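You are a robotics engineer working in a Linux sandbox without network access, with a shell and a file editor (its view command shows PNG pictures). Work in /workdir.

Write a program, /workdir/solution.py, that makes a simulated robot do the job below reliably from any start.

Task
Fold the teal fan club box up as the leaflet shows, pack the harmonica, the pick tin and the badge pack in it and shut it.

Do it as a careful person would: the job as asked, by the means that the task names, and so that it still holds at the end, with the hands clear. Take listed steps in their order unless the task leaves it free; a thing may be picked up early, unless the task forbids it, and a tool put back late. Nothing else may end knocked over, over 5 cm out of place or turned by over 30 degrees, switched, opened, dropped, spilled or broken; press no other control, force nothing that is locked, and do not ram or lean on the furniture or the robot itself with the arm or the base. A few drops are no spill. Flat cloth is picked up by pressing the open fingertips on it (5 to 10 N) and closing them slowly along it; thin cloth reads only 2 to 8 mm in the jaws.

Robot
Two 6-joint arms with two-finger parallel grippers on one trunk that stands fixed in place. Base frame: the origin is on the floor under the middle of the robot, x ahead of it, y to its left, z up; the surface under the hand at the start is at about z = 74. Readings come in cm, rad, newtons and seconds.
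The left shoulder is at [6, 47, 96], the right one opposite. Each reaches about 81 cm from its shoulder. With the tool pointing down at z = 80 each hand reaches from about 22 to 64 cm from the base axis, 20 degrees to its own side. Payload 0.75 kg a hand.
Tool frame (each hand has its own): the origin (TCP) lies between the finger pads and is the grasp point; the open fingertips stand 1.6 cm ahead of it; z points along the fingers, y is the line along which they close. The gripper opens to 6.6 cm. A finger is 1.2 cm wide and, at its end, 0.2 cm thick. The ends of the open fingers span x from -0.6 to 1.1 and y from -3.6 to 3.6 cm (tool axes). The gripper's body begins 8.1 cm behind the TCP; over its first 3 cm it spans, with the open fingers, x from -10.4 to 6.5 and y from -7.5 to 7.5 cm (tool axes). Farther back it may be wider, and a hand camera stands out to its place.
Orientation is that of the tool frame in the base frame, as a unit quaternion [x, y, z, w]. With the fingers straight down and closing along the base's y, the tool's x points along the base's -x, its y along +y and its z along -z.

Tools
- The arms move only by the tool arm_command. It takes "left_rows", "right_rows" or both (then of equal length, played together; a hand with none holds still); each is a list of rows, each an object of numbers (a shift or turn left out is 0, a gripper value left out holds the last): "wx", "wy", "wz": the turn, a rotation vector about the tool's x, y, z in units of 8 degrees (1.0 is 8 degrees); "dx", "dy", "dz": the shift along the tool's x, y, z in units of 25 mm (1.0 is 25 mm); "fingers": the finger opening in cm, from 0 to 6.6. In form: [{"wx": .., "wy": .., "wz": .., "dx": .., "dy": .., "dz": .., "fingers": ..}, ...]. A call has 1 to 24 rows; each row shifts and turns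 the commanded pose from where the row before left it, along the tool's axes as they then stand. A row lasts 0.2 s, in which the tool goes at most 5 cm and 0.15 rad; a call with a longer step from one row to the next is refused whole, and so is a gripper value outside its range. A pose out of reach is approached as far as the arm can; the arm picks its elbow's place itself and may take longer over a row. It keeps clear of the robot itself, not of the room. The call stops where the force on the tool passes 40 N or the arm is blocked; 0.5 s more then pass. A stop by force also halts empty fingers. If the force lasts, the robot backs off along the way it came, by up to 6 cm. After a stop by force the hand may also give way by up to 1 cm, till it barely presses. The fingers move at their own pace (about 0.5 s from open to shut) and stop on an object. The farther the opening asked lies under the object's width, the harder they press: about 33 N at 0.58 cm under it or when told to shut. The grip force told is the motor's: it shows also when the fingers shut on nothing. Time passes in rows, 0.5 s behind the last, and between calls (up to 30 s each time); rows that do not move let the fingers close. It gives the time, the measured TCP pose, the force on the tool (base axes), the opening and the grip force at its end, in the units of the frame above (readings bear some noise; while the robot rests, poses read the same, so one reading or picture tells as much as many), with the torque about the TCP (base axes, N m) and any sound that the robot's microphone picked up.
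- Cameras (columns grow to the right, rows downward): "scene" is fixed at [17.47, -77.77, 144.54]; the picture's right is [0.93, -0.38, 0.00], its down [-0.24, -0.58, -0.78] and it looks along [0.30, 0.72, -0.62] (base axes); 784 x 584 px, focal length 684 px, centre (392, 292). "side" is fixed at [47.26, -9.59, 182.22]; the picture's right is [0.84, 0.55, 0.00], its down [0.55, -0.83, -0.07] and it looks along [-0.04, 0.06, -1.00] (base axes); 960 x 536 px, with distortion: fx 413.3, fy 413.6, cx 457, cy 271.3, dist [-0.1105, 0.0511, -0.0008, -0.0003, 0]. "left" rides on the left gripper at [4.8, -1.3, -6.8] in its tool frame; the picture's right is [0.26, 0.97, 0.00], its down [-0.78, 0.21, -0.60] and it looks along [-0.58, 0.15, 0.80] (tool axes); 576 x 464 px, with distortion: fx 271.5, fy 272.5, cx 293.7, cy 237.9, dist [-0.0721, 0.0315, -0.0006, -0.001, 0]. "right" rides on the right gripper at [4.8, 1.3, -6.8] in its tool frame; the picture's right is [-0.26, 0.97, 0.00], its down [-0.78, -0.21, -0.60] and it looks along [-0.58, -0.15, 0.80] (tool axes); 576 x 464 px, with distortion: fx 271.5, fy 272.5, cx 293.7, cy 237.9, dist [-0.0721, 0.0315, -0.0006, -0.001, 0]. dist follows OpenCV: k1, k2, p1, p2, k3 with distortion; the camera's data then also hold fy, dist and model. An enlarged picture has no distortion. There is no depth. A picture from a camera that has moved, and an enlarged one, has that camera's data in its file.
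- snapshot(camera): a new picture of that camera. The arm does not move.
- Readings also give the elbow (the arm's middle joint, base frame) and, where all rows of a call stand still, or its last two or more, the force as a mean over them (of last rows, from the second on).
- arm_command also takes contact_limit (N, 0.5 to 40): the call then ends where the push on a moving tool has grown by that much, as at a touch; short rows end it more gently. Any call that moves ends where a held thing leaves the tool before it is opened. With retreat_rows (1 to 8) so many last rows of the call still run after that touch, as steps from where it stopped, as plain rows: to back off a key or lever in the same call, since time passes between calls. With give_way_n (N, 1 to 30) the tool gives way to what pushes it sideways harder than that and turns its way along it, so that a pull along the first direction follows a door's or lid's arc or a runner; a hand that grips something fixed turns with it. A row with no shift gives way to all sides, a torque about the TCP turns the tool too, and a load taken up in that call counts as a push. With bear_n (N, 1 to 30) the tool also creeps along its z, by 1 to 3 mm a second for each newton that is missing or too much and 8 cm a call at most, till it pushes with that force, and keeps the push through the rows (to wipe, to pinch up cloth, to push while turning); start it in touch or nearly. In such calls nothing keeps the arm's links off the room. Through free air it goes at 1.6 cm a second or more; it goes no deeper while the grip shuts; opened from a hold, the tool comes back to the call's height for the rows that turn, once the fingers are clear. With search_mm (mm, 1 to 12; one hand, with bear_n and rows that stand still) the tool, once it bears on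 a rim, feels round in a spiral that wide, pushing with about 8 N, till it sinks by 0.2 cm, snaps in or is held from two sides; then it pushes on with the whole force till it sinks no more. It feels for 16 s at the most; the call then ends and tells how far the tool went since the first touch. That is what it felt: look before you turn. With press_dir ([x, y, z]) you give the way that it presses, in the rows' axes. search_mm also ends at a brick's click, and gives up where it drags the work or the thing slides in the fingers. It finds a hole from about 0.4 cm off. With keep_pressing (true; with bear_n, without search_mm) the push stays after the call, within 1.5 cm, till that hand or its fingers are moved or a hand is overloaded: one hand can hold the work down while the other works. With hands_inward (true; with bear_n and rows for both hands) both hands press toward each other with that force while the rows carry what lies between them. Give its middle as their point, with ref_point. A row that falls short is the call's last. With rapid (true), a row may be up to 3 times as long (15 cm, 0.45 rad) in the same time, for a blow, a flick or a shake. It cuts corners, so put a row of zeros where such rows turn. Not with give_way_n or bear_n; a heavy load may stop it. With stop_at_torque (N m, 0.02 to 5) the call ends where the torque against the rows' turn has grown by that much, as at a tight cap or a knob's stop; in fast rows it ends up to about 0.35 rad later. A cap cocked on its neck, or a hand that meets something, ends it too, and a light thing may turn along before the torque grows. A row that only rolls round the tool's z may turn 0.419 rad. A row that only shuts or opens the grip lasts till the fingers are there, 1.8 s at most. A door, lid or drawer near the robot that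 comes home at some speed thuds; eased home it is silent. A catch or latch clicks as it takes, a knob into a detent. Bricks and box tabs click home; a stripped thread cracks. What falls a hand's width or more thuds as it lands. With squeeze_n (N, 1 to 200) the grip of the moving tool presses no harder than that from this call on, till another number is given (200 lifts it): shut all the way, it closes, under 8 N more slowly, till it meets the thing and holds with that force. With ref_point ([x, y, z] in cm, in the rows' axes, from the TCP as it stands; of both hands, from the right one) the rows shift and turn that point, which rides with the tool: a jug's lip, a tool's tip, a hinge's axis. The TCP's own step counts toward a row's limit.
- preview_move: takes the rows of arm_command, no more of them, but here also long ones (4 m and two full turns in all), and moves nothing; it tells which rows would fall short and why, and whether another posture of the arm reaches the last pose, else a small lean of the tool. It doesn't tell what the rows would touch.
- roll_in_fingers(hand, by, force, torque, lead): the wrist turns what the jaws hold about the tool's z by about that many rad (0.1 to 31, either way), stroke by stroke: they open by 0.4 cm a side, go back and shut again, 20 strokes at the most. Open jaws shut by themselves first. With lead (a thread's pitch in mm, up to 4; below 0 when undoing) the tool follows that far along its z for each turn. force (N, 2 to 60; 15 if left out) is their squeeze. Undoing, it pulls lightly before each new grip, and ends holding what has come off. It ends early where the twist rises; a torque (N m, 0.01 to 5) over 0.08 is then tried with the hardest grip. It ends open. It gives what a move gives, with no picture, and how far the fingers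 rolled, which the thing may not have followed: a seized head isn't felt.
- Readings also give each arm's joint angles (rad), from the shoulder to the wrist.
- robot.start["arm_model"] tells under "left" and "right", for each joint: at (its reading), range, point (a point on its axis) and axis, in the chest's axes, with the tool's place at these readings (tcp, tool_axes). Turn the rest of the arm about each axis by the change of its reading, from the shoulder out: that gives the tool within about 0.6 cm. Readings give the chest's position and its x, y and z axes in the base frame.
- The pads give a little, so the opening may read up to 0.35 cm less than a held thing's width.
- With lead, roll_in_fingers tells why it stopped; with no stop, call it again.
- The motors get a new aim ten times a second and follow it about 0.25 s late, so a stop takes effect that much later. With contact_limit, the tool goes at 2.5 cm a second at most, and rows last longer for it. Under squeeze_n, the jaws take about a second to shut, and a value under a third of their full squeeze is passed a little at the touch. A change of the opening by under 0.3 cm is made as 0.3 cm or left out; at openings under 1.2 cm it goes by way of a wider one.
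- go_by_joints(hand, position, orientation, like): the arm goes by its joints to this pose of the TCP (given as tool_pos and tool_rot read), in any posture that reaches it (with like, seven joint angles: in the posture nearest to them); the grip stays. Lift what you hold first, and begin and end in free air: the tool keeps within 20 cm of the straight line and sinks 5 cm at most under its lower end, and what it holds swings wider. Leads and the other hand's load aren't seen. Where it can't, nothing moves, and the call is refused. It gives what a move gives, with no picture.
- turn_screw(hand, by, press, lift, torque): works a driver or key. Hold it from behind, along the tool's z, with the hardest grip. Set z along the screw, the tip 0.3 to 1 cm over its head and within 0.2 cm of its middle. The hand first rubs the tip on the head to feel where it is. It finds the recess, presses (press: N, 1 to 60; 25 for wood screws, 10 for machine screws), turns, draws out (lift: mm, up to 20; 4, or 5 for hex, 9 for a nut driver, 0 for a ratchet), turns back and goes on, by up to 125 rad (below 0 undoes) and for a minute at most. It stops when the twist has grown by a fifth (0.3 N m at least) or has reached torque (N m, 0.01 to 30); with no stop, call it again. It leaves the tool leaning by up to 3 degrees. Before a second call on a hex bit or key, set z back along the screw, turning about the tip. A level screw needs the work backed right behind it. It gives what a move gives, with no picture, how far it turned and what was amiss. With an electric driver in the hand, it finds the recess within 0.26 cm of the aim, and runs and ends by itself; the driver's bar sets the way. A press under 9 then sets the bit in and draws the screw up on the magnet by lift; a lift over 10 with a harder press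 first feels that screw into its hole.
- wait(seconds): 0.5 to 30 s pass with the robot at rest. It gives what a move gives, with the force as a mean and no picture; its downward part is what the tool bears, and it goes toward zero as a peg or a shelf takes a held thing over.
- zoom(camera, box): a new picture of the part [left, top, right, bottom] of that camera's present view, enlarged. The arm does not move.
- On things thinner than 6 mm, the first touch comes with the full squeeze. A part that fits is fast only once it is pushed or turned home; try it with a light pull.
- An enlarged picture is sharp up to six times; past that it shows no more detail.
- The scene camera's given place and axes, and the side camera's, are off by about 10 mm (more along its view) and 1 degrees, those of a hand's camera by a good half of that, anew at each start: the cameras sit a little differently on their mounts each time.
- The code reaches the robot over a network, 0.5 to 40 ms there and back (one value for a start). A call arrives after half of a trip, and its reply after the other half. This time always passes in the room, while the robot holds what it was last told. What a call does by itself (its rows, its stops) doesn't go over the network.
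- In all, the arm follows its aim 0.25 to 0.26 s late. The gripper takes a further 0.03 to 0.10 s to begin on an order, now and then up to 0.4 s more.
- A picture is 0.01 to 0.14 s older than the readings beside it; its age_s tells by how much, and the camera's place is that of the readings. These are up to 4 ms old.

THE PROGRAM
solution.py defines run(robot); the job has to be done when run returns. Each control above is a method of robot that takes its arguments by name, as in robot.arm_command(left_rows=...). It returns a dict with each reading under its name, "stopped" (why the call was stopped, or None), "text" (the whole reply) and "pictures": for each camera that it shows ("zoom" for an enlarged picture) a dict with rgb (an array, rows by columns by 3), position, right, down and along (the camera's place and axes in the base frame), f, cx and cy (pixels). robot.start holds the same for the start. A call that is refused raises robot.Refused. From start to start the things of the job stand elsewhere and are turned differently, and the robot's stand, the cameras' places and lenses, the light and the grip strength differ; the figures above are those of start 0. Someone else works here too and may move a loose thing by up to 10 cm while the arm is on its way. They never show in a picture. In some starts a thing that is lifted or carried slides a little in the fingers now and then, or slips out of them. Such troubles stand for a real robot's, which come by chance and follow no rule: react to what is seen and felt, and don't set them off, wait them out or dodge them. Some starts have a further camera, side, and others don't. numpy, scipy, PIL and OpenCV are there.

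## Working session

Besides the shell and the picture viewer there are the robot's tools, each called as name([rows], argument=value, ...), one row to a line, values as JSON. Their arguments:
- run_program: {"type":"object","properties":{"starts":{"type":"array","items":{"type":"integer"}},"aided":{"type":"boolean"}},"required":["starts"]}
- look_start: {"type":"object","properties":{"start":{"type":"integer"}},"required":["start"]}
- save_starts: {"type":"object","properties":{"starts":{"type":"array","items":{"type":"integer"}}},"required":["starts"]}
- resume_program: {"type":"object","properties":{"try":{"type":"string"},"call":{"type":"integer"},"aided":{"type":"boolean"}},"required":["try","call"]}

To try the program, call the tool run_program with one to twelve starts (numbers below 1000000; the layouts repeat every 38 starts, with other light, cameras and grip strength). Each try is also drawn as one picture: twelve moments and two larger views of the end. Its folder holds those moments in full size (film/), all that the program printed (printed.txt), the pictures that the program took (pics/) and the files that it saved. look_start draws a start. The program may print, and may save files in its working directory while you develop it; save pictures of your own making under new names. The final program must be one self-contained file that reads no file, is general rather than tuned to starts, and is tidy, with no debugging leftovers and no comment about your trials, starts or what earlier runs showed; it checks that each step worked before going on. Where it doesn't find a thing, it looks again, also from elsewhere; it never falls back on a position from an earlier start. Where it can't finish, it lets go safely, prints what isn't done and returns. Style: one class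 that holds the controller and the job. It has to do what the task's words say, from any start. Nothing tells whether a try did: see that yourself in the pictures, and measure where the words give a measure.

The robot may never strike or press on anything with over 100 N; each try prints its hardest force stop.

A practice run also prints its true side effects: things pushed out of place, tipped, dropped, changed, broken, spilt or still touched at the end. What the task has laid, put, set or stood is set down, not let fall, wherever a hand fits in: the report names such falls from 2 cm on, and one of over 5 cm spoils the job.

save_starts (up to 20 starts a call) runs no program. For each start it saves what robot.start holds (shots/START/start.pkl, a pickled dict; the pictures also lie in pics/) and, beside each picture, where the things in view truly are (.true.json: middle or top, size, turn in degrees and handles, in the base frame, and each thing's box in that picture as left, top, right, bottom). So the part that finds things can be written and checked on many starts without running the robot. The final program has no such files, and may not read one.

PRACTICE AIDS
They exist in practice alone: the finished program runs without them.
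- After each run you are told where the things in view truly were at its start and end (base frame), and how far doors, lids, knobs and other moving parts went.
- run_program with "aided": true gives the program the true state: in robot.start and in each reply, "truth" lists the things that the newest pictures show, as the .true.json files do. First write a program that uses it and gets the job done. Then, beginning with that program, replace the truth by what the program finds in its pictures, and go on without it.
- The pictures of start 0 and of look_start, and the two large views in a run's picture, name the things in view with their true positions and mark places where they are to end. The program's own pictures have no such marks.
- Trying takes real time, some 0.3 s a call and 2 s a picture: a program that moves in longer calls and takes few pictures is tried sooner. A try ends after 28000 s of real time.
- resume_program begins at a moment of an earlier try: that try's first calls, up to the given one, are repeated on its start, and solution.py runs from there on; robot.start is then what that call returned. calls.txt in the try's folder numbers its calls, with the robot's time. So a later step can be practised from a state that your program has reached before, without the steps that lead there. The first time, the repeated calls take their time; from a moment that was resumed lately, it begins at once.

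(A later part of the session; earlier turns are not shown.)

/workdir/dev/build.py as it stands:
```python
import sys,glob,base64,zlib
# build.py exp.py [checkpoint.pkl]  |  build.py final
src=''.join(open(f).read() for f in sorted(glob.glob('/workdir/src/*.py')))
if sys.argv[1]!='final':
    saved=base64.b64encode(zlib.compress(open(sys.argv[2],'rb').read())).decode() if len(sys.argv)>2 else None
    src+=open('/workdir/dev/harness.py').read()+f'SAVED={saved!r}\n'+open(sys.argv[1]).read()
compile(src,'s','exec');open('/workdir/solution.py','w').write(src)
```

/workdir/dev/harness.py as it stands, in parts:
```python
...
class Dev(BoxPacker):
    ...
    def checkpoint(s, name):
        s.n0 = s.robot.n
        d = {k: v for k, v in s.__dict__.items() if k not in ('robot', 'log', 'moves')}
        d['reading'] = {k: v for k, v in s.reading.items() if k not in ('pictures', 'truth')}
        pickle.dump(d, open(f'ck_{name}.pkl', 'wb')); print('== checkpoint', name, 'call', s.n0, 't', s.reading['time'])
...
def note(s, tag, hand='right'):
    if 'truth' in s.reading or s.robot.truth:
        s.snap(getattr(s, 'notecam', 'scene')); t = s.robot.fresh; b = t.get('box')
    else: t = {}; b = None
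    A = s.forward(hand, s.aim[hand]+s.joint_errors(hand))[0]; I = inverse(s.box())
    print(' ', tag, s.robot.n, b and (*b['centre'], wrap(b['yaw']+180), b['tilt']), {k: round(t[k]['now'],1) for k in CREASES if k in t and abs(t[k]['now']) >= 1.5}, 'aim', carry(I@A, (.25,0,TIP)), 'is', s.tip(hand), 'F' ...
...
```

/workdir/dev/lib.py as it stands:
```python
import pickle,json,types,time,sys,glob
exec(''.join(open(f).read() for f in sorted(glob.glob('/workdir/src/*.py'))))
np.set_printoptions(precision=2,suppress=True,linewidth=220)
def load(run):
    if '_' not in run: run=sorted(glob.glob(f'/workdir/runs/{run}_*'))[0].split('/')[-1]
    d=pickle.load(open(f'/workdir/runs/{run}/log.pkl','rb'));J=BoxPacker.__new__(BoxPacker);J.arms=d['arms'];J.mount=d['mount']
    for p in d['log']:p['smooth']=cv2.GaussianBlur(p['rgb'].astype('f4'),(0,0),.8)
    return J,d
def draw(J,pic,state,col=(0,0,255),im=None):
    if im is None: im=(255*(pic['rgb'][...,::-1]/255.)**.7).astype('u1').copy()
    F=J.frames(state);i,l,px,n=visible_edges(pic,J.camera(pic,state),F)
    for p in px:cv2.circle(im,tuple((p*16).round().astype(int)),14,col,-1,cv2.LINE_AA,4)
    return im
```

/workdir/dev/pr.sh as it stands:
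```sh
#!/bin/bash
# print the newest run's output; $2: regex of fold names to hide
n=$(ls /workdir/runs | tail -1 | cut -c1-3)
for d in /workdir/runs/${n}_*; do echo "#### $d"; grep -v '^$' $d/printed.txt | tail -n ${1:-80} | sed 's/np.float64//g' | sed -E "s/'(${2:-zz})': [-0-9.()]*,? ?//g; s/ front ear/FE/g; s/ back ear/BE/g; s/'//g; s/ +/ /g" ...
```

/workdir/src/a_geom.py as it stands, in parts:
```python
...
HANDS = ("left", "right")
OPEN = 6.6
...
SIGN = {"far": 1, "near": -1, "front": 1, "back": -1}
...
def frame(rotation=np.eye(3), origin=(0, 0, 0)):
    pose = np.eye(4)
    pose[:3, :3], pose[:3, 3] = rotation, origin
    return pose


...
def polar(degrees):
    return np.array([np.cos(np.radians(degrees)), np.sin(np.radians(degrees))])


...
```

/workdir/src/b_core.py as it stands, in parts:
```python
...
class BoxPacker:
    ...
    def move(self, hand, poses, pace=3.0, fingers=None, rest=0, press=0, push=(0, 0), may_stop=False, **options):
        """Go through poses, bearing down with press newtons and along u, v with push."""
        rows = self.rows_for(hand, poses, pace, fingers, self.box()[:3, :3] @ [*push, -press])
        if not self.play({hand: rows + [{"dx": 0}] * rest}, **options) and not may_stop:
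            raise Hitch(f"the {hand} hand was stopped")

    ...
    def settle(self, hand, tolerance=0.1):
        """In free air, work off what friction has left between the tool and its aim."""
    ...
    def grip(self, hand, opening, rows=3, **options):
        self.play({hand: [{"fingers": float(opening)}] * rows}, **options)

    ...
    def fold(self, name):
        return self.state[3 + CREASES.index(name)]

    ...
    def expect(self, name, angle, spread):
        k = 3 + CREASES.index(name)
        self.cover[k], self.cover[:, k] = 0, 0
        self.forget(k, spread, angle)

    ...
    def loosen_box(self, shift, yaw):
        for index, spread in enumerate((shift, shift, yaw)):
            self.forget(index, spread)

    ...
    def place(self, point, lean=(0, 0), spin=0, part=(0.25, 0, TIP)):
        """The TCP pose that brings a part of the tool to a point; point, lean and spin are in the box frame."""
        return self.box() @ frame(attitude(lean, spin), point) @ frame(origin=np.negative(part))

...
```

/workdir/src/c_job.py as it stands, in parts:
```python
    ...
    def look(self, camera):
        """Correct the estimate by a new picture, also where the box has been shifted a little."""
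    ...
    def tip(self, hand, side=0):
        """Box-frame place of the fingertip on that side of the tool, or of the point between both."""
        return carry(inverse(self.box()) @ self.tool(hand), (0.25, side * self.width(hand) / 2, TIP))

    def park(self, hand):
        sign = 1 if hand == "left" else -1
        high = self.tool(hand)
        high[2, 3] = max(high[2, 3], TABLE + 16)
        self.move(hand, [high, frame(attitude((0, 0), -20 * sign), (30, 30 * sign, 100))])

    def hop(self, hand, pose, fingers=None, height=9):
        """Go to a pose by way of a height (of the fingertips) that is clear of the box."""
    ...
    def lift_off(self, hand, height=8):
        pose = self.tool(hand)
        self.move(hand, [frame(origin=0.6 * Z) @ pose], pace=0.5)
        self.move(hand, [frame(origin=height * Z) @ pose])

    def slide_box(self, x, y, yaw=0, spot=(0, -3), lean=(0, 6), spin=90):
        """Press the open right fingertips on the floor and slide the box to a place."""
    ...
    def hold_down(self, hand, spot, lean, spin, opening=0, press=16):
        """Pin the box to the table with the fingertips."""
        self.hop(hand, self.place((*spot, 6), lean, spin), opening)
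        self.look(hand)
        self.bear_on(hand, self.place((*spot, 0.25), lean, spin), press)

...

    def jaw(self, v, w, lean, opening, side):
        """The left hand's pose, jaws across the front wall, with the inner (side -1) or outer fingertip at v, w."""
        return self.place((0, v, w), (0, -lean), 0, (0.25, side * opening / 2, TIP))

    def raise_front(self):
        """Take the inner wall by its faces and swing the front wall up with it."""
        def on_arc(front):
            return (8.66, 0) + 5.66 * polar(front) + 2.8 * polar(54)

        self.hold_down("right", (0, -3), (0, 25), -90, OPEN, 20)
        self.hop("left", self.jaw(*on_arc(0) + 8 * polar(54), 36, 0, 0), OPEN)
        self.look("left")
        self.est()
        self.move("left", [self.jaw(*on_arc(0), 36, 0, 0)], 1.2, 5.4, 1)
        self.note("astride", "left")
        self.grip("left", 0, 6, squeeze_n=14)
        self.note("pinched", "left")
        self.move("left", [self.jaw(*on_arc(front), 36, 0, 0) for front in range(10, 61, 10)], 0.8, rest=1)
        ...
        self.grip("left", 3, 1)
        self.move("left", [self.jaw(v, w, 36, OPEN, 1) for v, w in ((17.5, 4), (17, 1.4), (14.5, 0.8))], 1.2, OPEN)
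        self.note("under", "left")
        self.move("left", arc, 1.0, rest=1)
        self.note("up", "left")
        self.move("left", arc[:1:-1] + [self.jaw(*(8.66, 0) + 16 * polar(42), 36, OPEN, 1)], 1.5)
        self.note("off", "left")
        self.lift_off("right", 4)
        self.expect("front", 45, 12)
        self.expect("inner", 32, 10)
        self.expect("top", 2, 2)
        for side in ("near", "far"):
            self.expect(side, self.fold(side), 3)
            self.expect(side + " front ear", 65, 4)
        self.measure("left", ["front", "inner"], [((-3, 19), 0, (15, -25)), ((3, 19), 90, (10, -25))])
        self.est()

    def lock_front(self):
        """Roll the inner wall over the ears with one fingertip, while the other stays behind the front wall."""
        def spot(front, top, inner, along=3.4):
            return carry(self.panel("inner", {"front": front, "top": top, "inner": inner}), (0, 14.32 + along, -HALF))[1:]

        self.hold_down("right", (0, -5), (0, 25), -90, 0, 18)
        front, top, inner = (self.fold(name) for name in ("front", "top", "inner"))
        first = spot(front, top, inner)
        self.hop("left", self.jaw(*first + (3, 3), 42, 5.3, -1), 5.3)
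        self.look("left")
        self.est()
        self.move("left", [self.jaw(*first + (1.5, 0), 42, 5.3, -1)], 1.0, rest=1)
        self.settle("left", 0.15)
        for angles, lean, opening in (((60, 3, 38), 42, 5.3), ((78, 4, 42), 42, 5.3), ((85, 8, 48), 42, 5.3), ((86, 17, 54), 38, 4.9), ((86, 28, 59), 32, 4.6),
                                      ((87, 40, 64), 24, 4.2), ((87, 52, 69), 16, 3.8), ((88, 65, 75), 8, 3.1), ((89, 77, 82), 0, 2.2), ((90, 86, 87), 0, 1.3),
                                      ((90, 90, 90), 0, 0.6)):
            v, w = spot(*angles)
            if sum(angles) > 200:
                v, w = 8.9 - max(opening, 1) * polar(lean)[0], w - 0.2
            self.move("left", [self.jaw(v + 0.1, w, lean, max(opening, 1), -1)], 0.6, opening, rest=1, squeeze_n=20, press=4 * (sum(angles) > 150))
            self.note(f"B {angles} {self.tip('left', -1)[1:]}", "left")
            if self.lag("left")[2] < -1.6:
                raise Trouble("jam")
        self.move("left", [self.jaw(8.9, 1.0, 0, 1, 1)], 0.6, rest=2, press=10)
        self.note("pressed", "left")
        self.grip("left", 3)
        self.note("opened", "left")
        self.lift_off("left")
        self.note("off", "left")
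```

resume_program(try="043_start2", call=262, aided=true)

```text
start 2: the program ran to its end; ended at 542 s after 105 calls; force stops 0; side effects: none; picture: runs/049_start2/film.png
truly, at the start (base frame, cm): teal fan club box middle [39.8, -9.8, 74.1], turned 174.0 degrees; harmonica middle [49.1, 19.6, 75.8], turned 95.0 degrees; teal fan club box inside top [39.8, -9.9, 74.3], turned 174.0 degrees; pick tin middle [41.1, 18.8, 75.8], turned 95.0 degrees; badge pack middle [31.6, 18.0, 75.9], turned 95.0 degrees; teal fan club box right side middle [29.2, -8.7, 74.1], turned to -0.0 degrees (shut 90.0, open 0.0); teal fan club box right front ear middle [30.3, 2.5, 74.1], turned to -0.0 degrees (shut 90.0, open 0.0); teal fan club box right back ear middle [28.1, -19.8, 74.1], turned to 0.0 degrees (shut 90.0, open 0.0); picking board middle [39.6, 18.7, 74.4], turned 95.0 degrees; teal fan club box front wall middle [40.9, 1.3, 74.1], turned to -0.0 degrees (shut 90.0, open 0.0); teal fan club box back wall middle [38.7, -20.9, 74.1], turned to -0.0 degrees (shut 90.0, open 0.0); teal fan club box wall top middle [41.2, 4.2, 74.1], turned to -0.0 degrees (shut 90.0, open 0.0); teal fan club box inner wall middle [41.5, 7.0, 74.1], turned to 0.0 degrees (shut 90.0, open 0.0); teal fan club box left side middle [50.4, -10.8, 74.1], turned to -0.0 degrees (shut 90.0, open 0.0); teal fan club box right lid wing middle [28.0, -30.9, 74.1], turned to 0.0 degrees (shut 90.0, open 0.0); teal fan club box left front ear middle [51.5, 0.4, 74.1], turned to -0.0 degrees (shut 90.0, open 0.0)
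truly, at the end (base frame, cm): teal fan club box middle [35.5, -19.6, 74.1], turned 179.0 degrees; harmonica middle [49.1, 19.6, 75.8], turned 95.0 degrees; teal fan club box inside top [35.5, -19.7, 74.3], turned 179.0 degrees; pick tin middle [41.1, 18.8, 75.8], turned 95.0 degrees; badge pack middle [31.6, 18.0, 75.9], turned 95.0 degrees; teal fan club box right back ear middle [29.5, -28.3, 77.1], turned to 80.2 degrees (shut 90.0, open 0.0); teal fan club box left back ear middle [41.5, -28.3, 77.3], turned to 82.9 degrees (shut 90.0, open 0.0); teal fan club box back wall middle [35.3, -30.7, 74.2], turned to 0.1 degrees (shut 90.0, open 0.0); teal fan club box right side middle [26.9, -19.4, 76.6], turned to 79.7 degrees (shut 90.0, open 0.0); teal fan club box left side middle [44.3, -19.7, 76.6], turned to 73.4 degrees (shut 90.0, open 0.0); teal fan club box right front ear middle [29.8, -10.7, 77.1], turned to 80.8 degrees (shut 90.0, open 0.0); teal fan club box left front ear middle [41.7, -11.0, 77.4], turned to 82.9 degrees (shut 90.0, open 0.0); teal fan club box front wall middle [35.6, -8.4, 74.2], turned to 0.0 degrees (shut 90.0, open 0.0); teal fan club box lid middle [35.2, -41.4, 74.2], turned to -0.2 degrees (shut 90.0, open 0.0); teal fan club box wall top middle [35.7, -5.5, 74.2], turned to 0.6 degrees (shut 90.0, open 0.0); teal fan club box right lid wing middle [25.5, -41.6, 74.2], turned to 0.4 degrees (shut 90.0, open 0.0)
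truly, parts that move: teal fan club box right side turns from 90 (shut) to 0 (open) degrees: -0 at the start, -0 to 138.7 on the way, 79.7 at the end; teal fan club box right front ear turns from 90 (shut) to 0 (open) degrees: -0 at the start, -6 to 137 on the way, 80.8 at the end; teal fan club box right back ear turns from 90 (shut) to 0 (open) degrees: 0 at the start, -6.2 to 136.1 on the way, 80.2 at the end; teal fan club box front wall turns from 90 (shut) to 0 (open) degrees: -0 at the start, -0.1 to 0.3 on the way, 0 at the end; teal fan club box back wall turns from 90 (shut) to 0 (open) degrees: -0 at the start, -0.7 to 0.2 on the way, 0.1 at the end; teal fan club box wall top turns from 90 (shut) to 0 (open) degrees: -0 at the start, -0.1 to 0.6 on the way, 0.6 at the end; teal fan club box inner wall turns from 90 (shut) to 0 (open) degrees: 0 at the start, 0 to 30.4 on the way, 30.3 at the end; teal fan club box left side turns from 90 (shut) to 0 (open) degrees: -0 at the start, -0 to 134.4 on the way, 73.4 at the end
```

```bash
cd /workdir; dev/pr.sh 90 inner | grep -v -E '^ (down|third|half|closed|rolled|est)'
```

```text
#### /workdir/runs/049_start2
 pushed 274 (37.9, -20.8, 74.2, -4.0, 0) {near: 79.6, nearBE: 135.9, far: 79.3} aim [-3.58 -4.61 1.83] is [-3.38 -4.72 1.91] F [ 4. 1. -4.] w 3.29 0.1
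 pushed 276 (37.9, -20.8, 74.2, -4.0, 0) {near: 79.2, nearBE: 136.1, far: 79.3} aim [-3.58 -4.61 1.83] is [-3.44 -4.74 1.94] F [ 3. 1. -3.] w 3.29 0.0
 ear 283 (37.9, -20.8, 74.2, -4.0, 0) {near: 79.1, nearBE: 80.4, far: 79.3} aim [-4.48 -4.73 11. ] is [-4.52 -4.73 10.93] F [-3. -3. 1.] w 6.59 0.1
 pushed 295 (37.9, -20.8, 74.2, -4.0, 0) {near: 79.1, nearBE: 80.4, far: 76.9, farBE: 139.2} aim [ 3.7 -4.56 1.95] is [ 3.66 -4.71 1.82] F [-6. -1. 2.] w 3.33 0.0
 pushed 297 (37.9, -20.8, 74.2, -4.0, 0) {near: 79.1, nearBE: 80.4, far: 76.4, farBE: 140.9} aim [ 3.7 -4.56 1.95] is [ 3.77 -4.62 1.81] F [-3. -1. 3.] w 3.33 0.0
 ear 304 (37.9, -20.8, 74.2, -4.0, 0) {near: 79.1, nearBE: 80.4, far: 76.4, farBE: 83.2} aim [ 5.04 -5.01 11. ] is [ 4.96 -5.13 10.85] F [-4. -2. 1.] w 6.59 0.0
 slid 317 (35.2, -19.8, 74.1, -1.0, 0) {near: 79.1, nearBE: 80.2, far: 76.4, farBE: 82.9} aim [-0.24 -3.12 7. ] is [-0.38 -3.1 6.93] F [-0. -0. -4.] w 6.59 0.2
== checkpoint back call 317 t 463.6
 hold 323 (35.2, -19.8, 74.1, -1.0, 0) {near: 79.1, nearBE: 80.2, far: 76.4, farBE: 82.9} aim [ 0. -4. 0.25] is [-0.38 -4.13 0.2 ] F [-8. -8. 29.] w 0.07 0.1
 pushed 334 (35.3, -19.7, 74.1, -1.0, 0) {near: 79.8, nearFE: 136.3, nearBE: 80.2, far: 76.4, farBE: 82.9} aim [-3.78 4.47 1.95] is [-3.55 4.57 1.86] F [-1. 1. 1.] w 3.4 0.1
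 pushed 336 (35.4, -19.6, 74.1, -1.0, 0) {near: 79.8, nearFE: 137.0, nearBE: 80.2, far: 76.4, farBE: 82.9} aim [-3.78 4.47 1.95] is [-3.54 4.54 1.82] F [-1. 4. 1.] w 3.4 0.0
 ear 342 (35.4, -19.6, 74.1, -1.0, 0) {near: 79.7, nearFE: 80.9, nearBE: 80.2, far: 76.4, farBE: 82.9} aim [-4.47 12.82 11. ] is [-4.46 12.73 10.9 ] F [ 4. -9. -3.] w 6.59 0.0
 pushed 356 (35.4, -19.6, 74.1, -1.0, 0) {near: 79.7, nearFE: 80.9, nearBE: 80.2, far: 73.4, farFE: 139.6, farBE: 82.9} aim [4.14 4.29 2.67] is [4.16 4.59 2.34] F [-8. 13. 3.] w 3.4 0.1
 pushed 358 (35.5, -19.6, 74.1, -1.0, 0) {near: 79.7, nearFE: 80.8, nearBE: 80.2, far: 73.4, farFE: 140.4, farBE: 82.9} aim [4.14 4.29 2.67] is [4.18 4.54 2.35] F [-4. 8. 2.] w 3.4 0.0
 ear 364 (35.5, -19.5, 74.1, -1.0, 0) {near: 79.7, nearFE: 80.8, nearBE: 80.2, far: 73.4, farFE: 82.9, farBE: 82.9} aim [ 4.86 12.87 11. ] is [ 4.88 12.99 10.84] F [ 5. -8. -3.] w 6.59 0.0
== checkpoint ears call 367 t 541.6
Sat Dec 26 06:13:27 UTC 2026
```

```bash
cd /workdir; dev/pr.sh 90 inner | grep -E '^ (down|third|half)'
```

```text
 down 268 (37.9, -20.8, 74.2, -4.0, 0) {near: 81.8, far: 79.3} aim [ -8.75 -12.68 0.79] is [ -8.62 -12.65 0.74] F [-3. -0. 3.] w 3.29 0.0
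 third 270 (37.9, -20.8, 74.2, -4.0, 0) {near: 81.9, nearBE: 47.6} aim [ -4.13 -11.96 1.19] is [ -4.21 -12. 1.08] F [-5. -1. 4.] w 3.33 0.6
 half 272 (37.9, -20.8, 74.2, -4.0, 0) {near: 81.9, nearBE: 84.6, far: 79.3} aim [-2.41 -9.65 1.44] is [-2.29 -9.76 1.36] F [-3. -2. 3.] w 3.29 0.1
 down 289 (37.9, -20.8, 74.2, -4.0, 0) {near: 79.1, far: 79.3} aim [ 8.88 -12.68 0.75] is [ 9.01 -12.74 0.61] F [-2. -1. 1.] w 3.33 0.0
 third 291 (37.9, -20.8, 74.2, -4.0, 0) {nearBE: 80.4, far: 80.8, farBE: 36.3} aim [ 4.19 -11.97 1.29] is [ 4.44 -12.22 1.29] F [ 7. 1. -4.] w 3.33 0.7
 half 293 (37.9, -20.8, 74.2, -4.0, 0) {nearBE: 80.4, far: 80.5, farBE: 78.1} aim [ 2.47 -9.65 1.61] is [ 2.58 -9.9 1.61] F [ 5. -1. -6.] w 3.33 0.4
 down 328 (35.3, -19.7, 74.1, -1.0, 0) {near: 79.1, nearBE: 80.2, far: 76.4, farBE: 82.9} aim [-8.89 12.67 0.74] is [-8.75 12.68 0.76] F [-4. 6. 3.] w 3.4 0.0
 third 330 (35.3, -19.7, 74.1, -1.0, 0) {near: 81.1, nearFE: 40.8, nearBE: 80.2, far: 76.4, farBE: 82.9} aim [-4.2 11.97 1.3 ] is [-4.65 11.86 1.08] F [-6. 7. 2.] w 3.4 1.8
 half 332 (35.3, -19.7, 74.1, -1.0, 0) {near: 81.1, nearFE: 81.0, nearBE: 80.2, far: 76.4, farBE: 82.9} aim [-2.48 9.65 1.63] is [-2.48 9.68 1.55] F [-6. 9. 2.] w 3.4 0.0
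 down 350 (35.4, -19.6, 74.1, -1.0, 0) {near: 79.7, nearFE: 80.9, nearBE: 80.2, far: 76.4, farBE: 82.9} aim [ 9.07 12.67 0.68] is [ 8.98 12.81 0.58] F [-8. 9. 3.] w 3.4 0.2
 third 352 (35.4, -19.6, 74.1, -1.0, 0) {near: 79.7, nearFE: 80.9, nearBE: 80.2, far: 79.6, farFE: 28.1, farBE: 82.9} aim [ 4.28 11.97 1.45] is [ 4.86 12.55 1.11] F [ 9. -9. -5.] w 3.4 0.4
 half 354 (35.4, -19.6, 74.1, -1.0, 0) {near: 79.7, nearFE: 80.9, nearBE: 80.2, far: 73.4, farFE: 74.3, farBE: 82.9} aim [2.81 9.54 2.3 ] is [2.99 9.98 1.89] F [ 5. -5. -5.] w 3.4 0.5
```

```bash
cd /workdir; python3 - <<'E'
s=open('src/c_job.py').read()
i=s.index("    def jaw(self")
s=s[:i]+'''    def on_side(self, name, angle, v=-1.0, reach=2.7):
        """The pose in which the jaws lie along a side that stands at angle."""
        sign = SIGN[name]
        return self.place((sign * (8.15 + reach * polar(angle)[0]), v, reach * polar(angle)[1]), (sign * (angle - 90), 0), -90)

    def straighten(self, name):
        """Pinch a side and bring it back upright."""
        angle = self.fold(name)
        self.hop("right", frame(origin=5 * Z) @ self.on_side(name, angle), 4)
        self.look("right")
        self.move("right", [self.on_side(name, angle)], 1.5, rest=1)
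        self.settle("right")
        self.grip("right", 0, 6, squeeze_n=15)
        self.note("pinched")
        self.move("right", [self.on_side(name, 99)], 0.8, rest=2)
        self.note("tilted")
        self.grip("right", 3)
        self.lift_off("right", 7)
        self.note("straight")
        self.loosen_box(0.4, 1.5)
        self.expect(name, 81, 4)

'''+s[i:]
s=s.replace('''        self.expect("front", 45, 12)
        self.expect("inner", 32, 10)
        self.expect("top", 2, 2)
        for side in ("near", "far"):
            self.expect(side, self.fold(side), 3)
            self.expect(side + " front ear", 65, 4)''','''        self.expect("front", 45, 12)
        self.expect("inner", 32, 10)
        self.expect("top", 2, 2)
        for side in ("near", "far"):
            self.expect(side, self.fold(side) - 4, 6)
            self.expect(side + " front ear", 82, 4)''')
s=s.replace('''self.hold_down("right", (0, -3), (0, 25), -90, OPEN, 20)''','''self.hold_down("right", (0, -3), (0, 25), -90, 0, 20)''')
open('src/c_job.py','w').write(s)
E
cat > dev/e14.py <<'E'
def experiment(j):
    j.raise_front()
    j.park('left')
    j.slide_box(35,-10,spin=-90,spot=(0,-5),lean=(0,12));j.note('slid')
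    j.checkpoint('raised')
    for side in('near','far'): j.straighten(side)
    j.checkpoint('front')
    j.lock_front()
    j.lift_off('right');j.park('left');j.note('done')
    j.checkpoint('locked')
E
python3 dev/build.py dev/e14.py runs/049_start2/ck_ears.pkl; python3 dev/mock.py 2
```

```text
== checkpoint raised call 398 t 44.8
== checkpoint front call 417 t 67.69999999999999
MOCK call 424 after straight hands/stand/table/card/items [99.    9.08  4.77  3.52  0.86]
MOCK call 426 after straight hands/stand/table/card/items [99.    9.08  4.77  3.52  1.14]
MOCK call 431 after B (86, 17, 54) [5.9  6.93] hands/stand/table/card/items [99.    9.08  4.77  0.82  5.91]
MOCK call 432 after B (86, 28, 59) [5.51 5.97] hands/stand/table/card/items [99.    9.08  4.77  0.39  6.55]
MOCK call 434 after B (87, 52, 69) [5.4  3.54] hands/stand/table/card/items [4.81 9.08 4.77 1.01 8.69]
MOCK call 438 after B (90, 90, 90) [8.17 1.68] hands/stand/table/card/items [ 3.52  9.08  4.77  1.16 22.1 ]
== checkpoint locked call 444 t 102.19999999999997
ok 444 102
```

resume_program(try="049_start2", call=367, aided=true)

```text
start 2: the program ran to its end; ended at 649 s after 93 calls; force stops 0; side effects: w box is still touched; w box front is still touched; w box inner is still touched; picture: runs/050_start2/film.png
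truly, at the start (base frame, cm): teal fan club box middle [39.8, -9.8, 74.1], turned 174.0 degrees; harmonica middle [49.1, 19.6, 75.8], turned 95.0 degrees; teal fan club box inside top [39.8, -9.9, 74.3], turned 174.0 degrees; pick tin middle [41.1, 18.8, 75.8], turned 95.0 degrees; badge pack middle [31.6, 18.0, 75.9], turned 95.0 degrees; teal fan club box right side middle [29.2, -8.7, 74.1], turned to -0.0 degrees (shut 90.0, open 0.0); teal fan club box right front ear middle [30.3, 2.5, 74.1], turned to -0.0 degrees (shut 90.0, open 0.0); teal fan club box right back ear middle [28.1, -19.8, 74.1], turned to 0.0 degrees (shut 90.0, open 0.0); picking board middle [39.6, 18.7, 74.4], turned 95.0 degrees; teal fan club box front wall middle [40.9, 1.3, 74.1], turned to -0.0 degrees (shut 90.0, open 0.0); teal fan club box back wall middle [38.7, -20.9, 74.1], turned to -0.0 degrees (shut 90.0, open 0.0); teal fan club box wall top middle [41.2, 4.2, 74.1], turned to -0.0 degrees (shut 90.0, open 0.0); teal fan club box inner wall middle [41.5, 7.0, 74.1], turned to 0.0 degrees (shut 90.0, open 0.0); teal fan club box left side middle [50.4, -10.8, 74.1], turned to -0.0 degrees (shut 90.0, open 0.0); teal fan club box right lid wing middle [28.0, -30.9, 74.1], turned to 0.0 degrees (shut 90.0, open 0.0); teal fan club box left front ear middle [51.5, 0.4, 74.1], turned to -0.0 degrees (shut 90.0, open 0.0)
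truly, at the end (base frame, cm): teal fan club box middle [34.5, -9.9, 74.1], turned -179.0 degrees; harmonica middle [49.1, 19.6, 75.8], turned 95.0 degrees; teal fan club box inside top [34.5, -10.1, 74.3], turned -179.0 degrees; pick tin middle [41.1, 18.8, 75.8], turned 95.0 degrees; badge pack middle [31.6, 18.0, 75.9], turned 95.0 degrees; teal fan club box wall top middle [34.4, -1.4, 79.5], turned to 24.9 degrees (shut 90.0, open 0.0); teal fan club box inner wall middle [34.4, -3.1, 77.9], turned to 115.9 degrees (shut 90.0, open 0.0); teal fan club box front wall middle [34.4, -1.2, 76.7], turned to 89.5 degrees (shut 90.0, open 0.0); teal fan club box back wall middle [34.7, -21.1, 74.2], turned to 0.2 degrees (shut 90.0, open 0.0); teal fan club box left front ear middle [39.9, -1.5, 76.9], turned to 89.5 degrees (shut 90.0, open 0.0); teal fan club box right back ear middle [29.0, -18.8, 76.9], turned to 79.4 degrees (shut 90.0, open 0.0); teal fan club box right front ear middle [29.0, -1.6, 76.9], turned to 89.5 degrees (shut 90.0, open 0.0); teal fan club box left back ear middle [40.3, -18.7, 76.9], turned to 79.4 degrees (shut 90.0, open 0.0); teal fan club box right side middle [26.1, -10.0, 76.7], turned to 84.7 degrees (shut 90.0, open 0.0); teal fan club box left side middle [42.9, -9.8, 76.7], turned to 84.7 degrees (shut 90.0, open 0.0); teal fan club box lid middle [34.8, -31.7, 74.2], turned to -0.3 degrees (shut 90.0, open 0.0)
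truly, parts that move: teal fan club box right side turns from 90 (shut) to 0 (open) degrees: -0 at the start, -0 to 92 on the way, 84.7 at the end; teal fan club box right front ear turns from 90 (shut) to 0 (open) degrees: -0 at the start, -0.7 to 137 on the way, 89.5 at the end; teal fan club box right back ear turns from 90 (shut) to 0 (open) degrees: 0 at the start, -0.6 to 136.1 on the way, 79.4 at the end; teal fan club box front wall turns from 90 (shut) to 0 (open) degrees: -0 at the start, -0 to 94.7 on the way, 89.5 at the end; teal fan club box back wall turns from 90 (shut) to 0 (open) degrees: -0 at the start, -0.7 to 0.3 on the way, 0.2 at the end; teal fan club box wall top turns from 90 (shut) to 0 (open) degrees: -0 at the start, -1.6 to 24.9 on the way, 24.9 at the end; teal fan club box inner wall turns from 90 (shut) to 0 (open) degrees: 0 at the start, 0 to 115.9 on the way, 115.9 at the end; teal fan club box left side turns from 90 (shut) to 0 (open) degrees: -0 at the start, -0 to 92 on the way, 84.7 at the end
```

```bash
cd /workdir; dev/pr.sh 90 'near back ear|far back ear'
```

```text
#### /workdir/runs/050_start2
 est [ 36.25 -19.46 -0.62] {inner: (30.7), near: (80.6), nearFE: (81.1), far: (74.3), farFE: (83.3), }
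 astride 375 (35.5, -19.5, 74.1, -1.0, 0) {inner: 30.3, near: 79.7, nearFE: 80.8, far: 73.4, farFE: 82.9, } aim [ 0. 15.97 2.27] is [-0.13 16.08 1.98] F [-4. 5. 3.] w 5.4 0.0
 pinched 377 (35.5, -19.5, 74.1, -1.0, 0) {front: 2.5, top: 4.1, inner: 45.9, near: 79.7, nearFE: 80.8, far: 73.4, farFE: 82.9, } aim [ 0. 15.97 2.27] is [-0.01 15.73 2.19] F [-5. 4. 2.] w 0.22 13.9
 lifted 379 (35.4, -19.4, 74.1, 0.0, 0) {front: 47.0, top: -1.6, inner: 12.8, near: 79.7, nearFE: 80.8, far: 73.4, farFE: 82.9, } aim [-0. 13.14 7.17] is [-0.2 13.83 6.18] F [-8. 11. -1.] w 0.26 15.1
 under 382 (35.5, -19.4, 74.1, 0.0, 0) {front: 19.8, inner: 32.7, near: 79.7, nearFE: 80.8, far: 73.4, farFE: 82.9, } aim [-0. 11.83 2.74] is [-0.05 11.89 2.57] F [-5. 7. 2.] w 6.55 0.0
 up 384 (35.5, -19.4, 74.1, 0.0, 0) {front: 94.7, inner: 32.6, near: 77.5, nearFE: 117.2, far: 73.3, farFE: 106.6, } aim [-0. 4.96 5.8 ] is [0.79 5.85 5.4 ] F [-10. 19. 6.] w 6.59 0.9
 off 386 (35.5, -19.4, 74.1, 0.0, 0) {front: 46.0, inner: 32.6, near: 77.4, nearFE: 80.9, far: 73.0, farFE: 82.9, } aim [ 0. 17.88 12.65] is [ 0.34 17.88 12.79] F [ 5. -7. -2.] w 6.55 0.1
 est [ 36.27 -19.44 -0.55] {front: (45.8), top: (1.9), inner: (31.6), near: (80.2), nearFE: (80.4), far: (71.1), farFE: (82.7), }
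 slid 401 (34.6, -10.3, 74.1, 0.0, 0) {front: 42.0, inner: 32.4, near: 77.3, nearFE: 79.9, far: 73.0, farFE: 81.9, } aim [-0.12 -5.04 7. ] is [-0.29 -5.2 6.9 ] F [ 0. -0. -5.] w 6.59 0.0
== checkpoint raised call 401 t 588.0
 pinched 410 (34.6, -10.3, 74.1, 0.0, 0) {front: 42.0, inner: 32.4, near: 76.2, nearFE: 79.9, far: 73.0, farFE: 81.9, } aim [-8.76 -1. 2.63] is [-8.67 -0.93 2.63] F [-2. -1. 2.] w 0.22 16.7
 tilted 412 (34.9, -10.1, 74.2, 1.0, 0) {front: 42.0, inner: 32.4, near: 92.0, nearFE: 88.4, far: 73.0, farFE: 81.9, } aim [-7.73 -1. 2.67] is [-7.66 -0.84 2.75] F [-2. -3. 2.] w 0.3 16.4
 straight 416 (34.9, -10.1, 74.2, 1.0, 0) {front: 42.0, inner: 32.4, near: 82.3, nearFE: 80.9, far: 73.0, farFE: 81.9, } aim [-7.68 -0.83 9.76] is [-7.55 -0.81 9.64] F [-0. -0. -3.] w 3.0 0.0
 pinched 425 (34.7, -10.1, 74.2, 1.0, 0) {front: 42.0, inner: 32.4, near: 82.1, nearFE: 80.9, far: 73.1, farFE: 81.9, } aim [ 8.94 -1. 2.58] is [ 8.9 -1. 2.61] F [-6. -4. 1.] w 0.22 14.0
 tilted 427 (34.4, -10.1, 74.2, 0.0, 0) {front: 42.0, inner: 32.4, near: 82.1, nearFE: 80.8, far: 92.0, farFE: 88.4, } aim [ 7.73 -1. 2.67] is [ 7.74 -0.94 2.83] F [ 6. 5. -3.] w 0.3 16.1
 straight 431 (34.4, -10.1, 74.1, 0.0, 0) {front: 42.0, inner: 32.4, near: 82.1, nearFE: 80.8, far: 79.7, farFE: 83.0, } aim [ 7.72 -0.95 9.85] is [ 7.62 -0.91 9.87] F [ 0. 1. -4.] w 3.0 0.1
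== checkpoint front call 431 t 622.3
 est [35.18 -9.42 0.49] {front: (46.0), top: (2.1), inner: (31.1), near: (82.8), nearFE: (79.5), far: (79.5), farFE: (82.5), }
 B (60, 3, 38) [11.24 8. ] 442 (34.5, -10.0, 74.1, 1.0, 0) {front: 58.7, inner: 33.6, near: 81.0, nearFE: 82.4, far: 79.7, farFE: 83.0, } aim [ 0. 13.03 6.51] is [ 0.03 13.2 6.25] F [-4. 6. 2.] w 5.25 0.0
 B (78, 4, 42) [8.41 8.17] 444 (34.5, -10.0, 74.1, 1.0, 0) {front: 77.1, top: 2.4, inner: 36.8, near: 79.9, nearFE: 86.6, far: 78.8, farFE: 86.3, } aim [ 0. 10.08 6.67] is [ 0.04 10.37 6.42] F [-4. 6. 2.] w 5.25 0.0
 B (85, 8, 48) [6.8 7.78] 446 (34.5, -10.0, 74.1, 1.0, 0) {front: 84.8, top: 4.6, inner: 45.1, near: 79.8, nearFE: 88.4, far: 78.7, farFE: 88.3, } aim [0. 8.58 6.12] is [0.07 8.75 6.02] F [-3. 6. 5.] w 5.25 0.0
 B (86, 17, 54) [6.06 6.71] 448 (34.5, -10.0, 74.1, 1.0, 0) {front: 85.1, top: 9.9, inner: 65.7, near: 79.8, nearFE: 88.5, far: 78.7, farFE: 88.4, } aim [-0. 7.82 5.59] is [0.05 8. 5.21] F [-4. 6. 5.] w 4.92 1.1
 B (86, 28, 59) [5.63 5.85] 450 (34.5, -10.0, 74.1, 1.0, 0) {front: 87.4, top: 11.6, inner: 80.5, near: 79.8, nearFE: 89.0, far: 78.7, farFE: 89.0, } aim [-0. 7.43 4.94] is [0.09 7.61 4.62] F [-3. 5. 5.] w 4.66 1.7
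 B (87, 40, 64) [5.17 5.35] 452 (34.5, -10.0, 74.1, 1.0, 0) {front: 91.4, top: 12.7, inner: 85.2, near: 79.9, nearFE: 95.8, far: 80.0, farFE: 96.0, } aim [-0. 7.18 4.16] is [0.18 7.07 4.48] F [-6. 10. 12.] w 4.18 1.1
 B (87, 52, 69) [4.9 5.06] 454 (34.5, -10.0, 74.1, 1.0, 0) {front: 91.3, top: 11.8, inner: 91.4, near: 80.7, nearFE: 94.9, far: 80.8, farFE: 95.1, } aim [-0. 7.17 3.24] is [0.32 6.72 4.49] F [-6. 10. 18.] w 3.81 0.6
 B (88, 65, 75) [5.18 4.07] 456 (34.5, -10.0, 74.1, 1.0, 0) {front: 90.6, top: 15.6, inner: 106.6, near: 82.4, nearFE: 91.1, far: 82.4, farFE: 91.1, } aim [-0. 7.47 2.45] is [0.33 6.74 3.8 ] F [-4. 6. 16.] w 3.18 2.2
 B (89, 77, 82) [5.59 3.52] 458 (34.5, -9.9, 74.1, 1.0, 0) {front: 89.4, top: 21.8, inner: 113.2, near: 83.9, nearFE: 89.5, far: 83.9, farFE: 89.5, } aim [-0. 7.9 1.86] is [0.34 6.96 3.47] F [-1. 3. 17.] w 2.74 14.7
 B (90, 86, 87) [5.95 3.43] 460 (34.5, -9.9, 74.1, 1.0, 0) {front: 89.5, top: 24.9, inner: 115.9, near: 84.7, nearFE: 89.5, far: 84.7, farFE: 89.5, } aim [-0. 8.35 1.49] is [0.32 7.14 3.37] F [ 5. -10. 8.] w 2.37 13.8
Traceback (most recent call last):
 File "solution.py", line 1167, in run
 try: experiment(j)
 ~~~~~~~~~~^^^
 File "solution.py", line 1187, in experiment
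 j.lock_front()
 ~~~~~~~~~~~~^^
 File "solution.py", line 1095, in lock_front
 raise Trouble("jam")
<run_path>.Trouble: jam
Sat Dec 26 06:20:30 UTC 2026
```

```bash
cd /workdir; python3 - <<'E'
s=open('src/c_job.py').read()
i=s.index("        for angles, lean, opening in (((60, 3, 38)")
j=s.index('''        self.move("left", [self.jaw(8.9, 1.0''')
s=s[:i]+'''        for angles, lean, opening in (((60, 2, 35), 42, 5.3), ((78, 3, 38), 42, 5.3), ((85, 5, 46), 42, 5.3), ((86, 10, 65), 38, 5.1), ((87, 12, 85), 30, 4.9),
                                      ((88, 14, 100), 20, 4.5), ((89, 18, 110), 10, 3.8), ((90, 28, 113), 0, 3.1), ((90, 45, 110), 0, 2.2), ((90, 65, 102), 0, 1.3),
                                      ((90, 90, 90), 0, 0.6)):
            v, w = spot(*angles)
            if sum(angles) > 200:
                v = 8.9 - max(opening, 1) * polar(lean)[0]
            self.move("left", [self.jaw(v + 0.1, w, lean, max(opening, 1), -1)], 0.6, opening, rest=2, squeeze_n=200, press=4 * (sum(angles) > 150))
            self.note(f"B {angles} {self.tip('left', -1)[1:]}", "left")
'''+s[j:]
s=s.replace("def spot(front, top, inner, along=3.4)","def spot(front, top, inner, along=3.9)")
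open('src/c_job.py','w').write(s)
E
cat > dev/e15.py <<'E'
def experiment(j):
    j.lock_front()
    j.lift_off('right');j.park('left');j.note('done')
    j.checkpoint('locked')
E
python3 dev/build.py dev/e15.py runs/050_start2/ck_front.pkl; python3 dev/mock.py 2
```

```text
MOCK call 440 after  hands/stand/table/card/items [99.    9.9   4.68  3.55  1.11]
MOCK call 446 after B (85, 5, 46) [6.5 8.3] hands/stand/table/card/items [99.    9.9   4.68  0.96  4.9 ]
MOCK call 447 after B (86, 10, 65) [5.42 6.88] hands/stand/table/card/items [99.    9.9   4.68  0.15  5.76]
MOCK call 448 after B (87, 12, 85) [5.05 5.32] hands/stand/table/card/items [99.    9.9   4.68  0.34  6.33]
== checkpoint locked call 460 t 39.7
ok 460 40
```

resume_program(try="050_start2", call=431, aided=true)

```text
start 2: the program ran to its end; ended at 649 s after 24 calls; force stops 0; side effects: w box is still touched; w box front is still touched; w box inner is still touched; picture: runs/051_start2/film.png
truly, at the start (base frame, cm): teal fan club box middle [39.8, -9.8, 74.1], turned 174.0 degrees; harmonica middle [49.1, 19.6, 75.8], turned 95.0 degrees; teal fan club box inside top [39.8, -9.9, 74.3], turned 174.0 degrees; pick tin middle [41.1, 18.8, 75.8], turned 95.0 degrees; badge pack middle [31.6, 18.0, 75.9], turned 95.0 degrees; teal fan club box right side middle [29.2, -8.7, 74.1], turned to -0.0 degrees (shut 90.0, open 0.0); teal fan club box right front ear middle [30.3, 2.5, 74.1], turned to -0.0 degrees (shut 90.0, open 0.0); teal fan club box right back ear middle [28.1, -19.8, 74.1], turned to 0.0 degrees (shut 90.0, open 0.0); picking board middle [39.6, 18.7, 74.4], turned 95.0 degrees; teal fan club box front wall middle [40.9, 1.3, 74.1], turned to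 -0.0 degrees (shut 90.0, open 0.0); teal fan club box back wall middle [38.7, -20.9, 74.1], turned to -0.0 degrees (shut 90.0, open 0.0); teal fan club box wall top middle [41.2, 4.2, 74.1], turned to -0.0 degrees (shut 90.0, open 0.0); teal fan club box inner wall middle [41.5, 7.0, 74.1], turned to 0.0 degrees (shut 90.0, open 0.0); teal fan club box left side middle [50.4, -10.8, 74.1], turned to -0.0 degrees (shut 90.0, open 0.0); teal fan club box right lid wing middle [28.0, -30.9, 74.1], turned to 0.0 degrees (shut 90.0, open 0.0); teal fan club box left front ear middle [51.5, 0.4, 74.1], turned to -0.0 degrees (shut 90.0, open 0.0)
truly, at the end (base frame, cm): teal fan club box middle [34.5, -10.0, 74.1], turned -179.0 degrees; harmonica middle [49.1, 19.6, 75.8], turned 95.0 degrees; teal fan club box inside top [34.5, -10.2, 74.3], turned -179.0 degrees; pick tin middle [41.1, 18.8, 75.8], turned 95.0 degrees; badge pack middle [31.6, 18.0, 75.9], turned 95.0 degrees; teal fan club box wall top middle [34.4, -1.4, 79.5], turned to 17.7 degrees (shut 90.0, open 0.0); teal fan club box inner wall middle [34.4, -3.4, 78.1], turned to 114.6 degrees (shut 90.0, open 0.0); teal fan club box front wall middle [34.4, -1.3, 76.7], turned to 89.6 degrees (shut 90.0, open 0.0); teal fan club box back wall middle [34.6, -21.2, 74.2], turned to 0.2 degrees (shut 90.0, open 0.0); teal fan club box left front ear middle [39.9, -1.6, 77.0], turned to 89.6 degrees (shut 90.0, open 0.0); teal fan club box right back ear middle [28.9, -18.9, 76.9], turned to 79.4 degrees (shut 90.0, open 0.0); teal fan club box right front ear middle [28.9, -1.7, 77.0], turned to 89.6 degrees (shut 90.0, open 0.0); teal fan club box left back ear middle [40.2, -18.8, 76.9], turned to 79.4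 degrees (shut 90.0, open 0.0); teal fan club box right side middle [26.0, -10.1, 76.7], turned to 83.7 degrees (shut 90.0, open 0.0); teal fan club box left side middle [42.9, -9.9, 76.6], turned to 83.7 degrees (shut 90.0, open 0.0); teal fan club box lid middle [34.7, -31.8, 74.2], turned to -0.2 degrees (shut 90.0, open 0.0)
truly, parts that move: teal fan club box right side turns from 90 (shut) to 0 (open) degrees: -0 at the start, -0 to 92 on the way, 83.7 at the end; teal fan club box right front ear turns from 90 (shut) to 0 (open) degrees: -0 at the start, -0 to 117.2 on the way, 89.6 at the end; teal fan club box right back ear turns from 90 (shut) to 0 (open) degrees: 0 at the start, 0 to 80.2 on the way, 79.4 at the end; teal fan club box front wall turns from 90 (shut) to 0 (open) degrees: -0 at the start, -0 to 94.7 on the way, 89.6 at the end; teal fan club box back wall turns from 90 (shut) to 0 (open) degrees: -0 at the start, -0 to 0.3 on the way, 0.2 at the end; teal fan club box wall top turns from 90 (shut) to 0 (open) degrees: -0 at the start, -1.6 to 17.7 on the way, 17.7 at the end; teal fan club box inner wall turns from 90 (shut) to 0 (open) degrees: 0 at the start, 0 to 114.6 on the way, 114.6 at the end; teal fan club box left side turns from 90 (shut) to 0 (open) degrees: -0 at the start, -0 to 92 on the way, 83.7 at the end
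```

```bash
cd /workdir; dev/pr.sh 90 'near back ear|far back ear|far front ear'
```

```text
#### /workdir/runs/051_start2
 est [35.13 -9.44 0.59] {front: (46.0), top: (2.3), inner: (31.0), near: (82.8), nearFE: (79.5), far: (79.4), }
 B (60, 2, 35) [11.34 8.64] 442 (34.4, -10.0, 74.1, 1.0, 0) {front: 57.6, inner: 33.7, near: 81.2, nearFE: 82.2, far: 79.7, } aim [ 0. 13.21 7.03] is [-0.03 13.3 6.89] F [-3. 5. 2.] w 5.25 0.1
 B (78, 3, 38) [8.36 8.85] 444 (34.4, -10.0, 74.1, 1.0, 0) {front: 74.4, top: 2.5, inner: 37.8, near: 80.0, nearFE: 86.0, far: 78.9, } aim [ 0. 10.11 7.25] is [-0.04 10.32 7.1 ] F [-4. 6. 0.] w 5.25 0.0
 B (85, 5, 46) [6.58 8.38] 446 (34.4, -10.0, 74.1, 1.0, 0) {front: 82.2, top: 4.7, inner: 45.7, near: 79.9, nearFE: 87.8, far: 78.7, } aim [0. 8.46 6.68] is [-0.02 8.54 6.63] F [-5. 5. 4.] w 5.25 0.1
 B (86, 10, 65) [5.55 6.63] 448 (34.4, -10.0, 74.1, 1.0, 0) {front: 82.3, top: 11.1, inner: 72.3, near: 79.8, nearFE: 87.8, far: 78.6, } aim [-0. 7.41 5.49] is [-0.03 7.54 5.09] F [-4. 4. 5.] w 5.03 1.2
 B (87, 12, 85) [4.85 5.53] 450 (34.4, -10.0, 74.1, 1.0, 0) {front: 87.9, top: 11.3, inner: 86.1, near: 79.8, nearFE: 89.1, far: 79.3, } aim [-0. 7.14 4.3 ] is [0.01 7.04 4.25] F [-3. 5. 7.] w 5.07 1.8
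 B (88, 14, 100) [4.49 4.87] 452 (34.4, -10.0, 74.1, 1.0, 0) {front: 91.0, top: 11.2, inner: 93.7, near: 80.2, nearFE: 92.3, far: 81.6, } aim [-0. 6.89 3.55] is [0.08 6.59 4.09] F [-6. 9. 12.] w 4.48 0.6
 B (89, 18, 110) [4.8 4.09] 454 (34.4, -10.0, 74.1, 1.0, 0) {front: 90.6, top: 13.3, inner: 105.2, near: 81.9, nearFE: 91.1, far: 82.1, } aim [-0. 7.13 3.07] is [0.07 6.67 3.72] F [-3. 6. 11.] w 3.81 1.5
 STOPPED call 455 stopped in row 6 (left hand): the held thing left the tool; the commanded pose is now the measured one
Traceback (most recent call last):
 File "solution.py", line 1165, in run
 try: experiment(j)
 ~~~~~~~~~~^^^
 File "solution.py", line 1179, in experiment
 j.lock_front()
 ~~~~~~~~~~~~^^
 File "solution.py", line 1092, in lock_front
 self.move("left", [self.jaw(v + 0.1, w, lean, max(opening, 1), -1)], 0.6, opening, rest=2, squeeze_n=200, press=4 * (sum(angles) > 150))
 ~~~~~~~~~^^^^^^^^^^^^^^^^^^^^^^^^^^^^^^^^^^^^^^^^^^^^^^^^^^^^^^^^^^^^^^^^^^^^^^^^^^^^^^^^^^^^^^^^^^^^^^^^^^^^^^^^^^^^^^^^^^^^^^^^^^^^^^^
 File "solution.py", line 522, in move
 raise Hitch(f"the {hand} hand was stopped")
<run_path>.Hitch: the left hand was stopped
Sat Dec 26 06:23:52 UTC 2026
```

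```bash
cd /workdir; python3 - <<'E'
import sys;sys.path.insert(0,'dev')
from lib import *
for run,a,b in(('048',238,262),('051',450,460)):
    J,d=load(run)
    for p in d['log']:
        if a<=p['call']<=b:
            r=p['reading'];print(run,p['call'],[ (r[h+'_tool_pos'],r[h+'_ft_force']) for h in HANDS])
E
tail -3 runs/051_start2/calls.txt | cut -c1-600
```

```text
048 241 [([38.23, -7.84, 75.33], [-9.4, 17.3, 29.9]), ([38.08, -30.7, 90.05], [4.2, 2.2, -1.4])]
048 243 [([38.24, -7.87, 75.33], [-9.6, 15.4, 30.3]), ([26.63, -22.65, 84.48], [0.2, 0.9, 2.7])]
048 248 [([38.44, -8.03, 75.37], [2.6, -3.5, 0.0]), ([33.16, -23.27, 77.99], [-0.4, -1.6, 4.4])]
048 253 [([38.57, -7.93, 75.37], [2.5, -2.1, 0.0]), ([35.32, -23.68, 86.47], [-4.8, -3.5, 0.6])]
048 254 [([38.57, -7.93, 75.37], [2.5, -2.1, 0.0]), ([35.32, -23.68, 86.47], [-4.8, -3.5, 0.6])]
048 256 [([38.55, -7.94, 75.37], [1.3, -1.9, 0.1]), ([51.26, -22.76, 84.52], [-9.4, -3.5, 0.8])]
048 261 [([38.27, -8.08, 75.38], [-0.3, 0.8, 0.3]), ([42.88, -22.83, 76.18], [2.2, -0.3, 3.5])]
051 450 [([34.35, -1.62, 79.26], [-2.6, 4.6, 6.6]), ([34.17, -15.91, 76.04], [-4.6, -4.4, 27.8])]
051 452 [([34.66, -2.16, 79.25], [-6.2, 8.6, 11.8]), ([34.18, -15.91, 76.03], [-4.5, -4.2, 27.6])]
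051 454 [([34.81, -2.25, 79.05], [-3.0, 5.5, 10.7]), ([34.19, -15.94, 76.01], [-5.5, -4.3, 28.1])]
453 646.9 s arm_command
454 646.9 s snapshot
455 649.5 s arm_command
```

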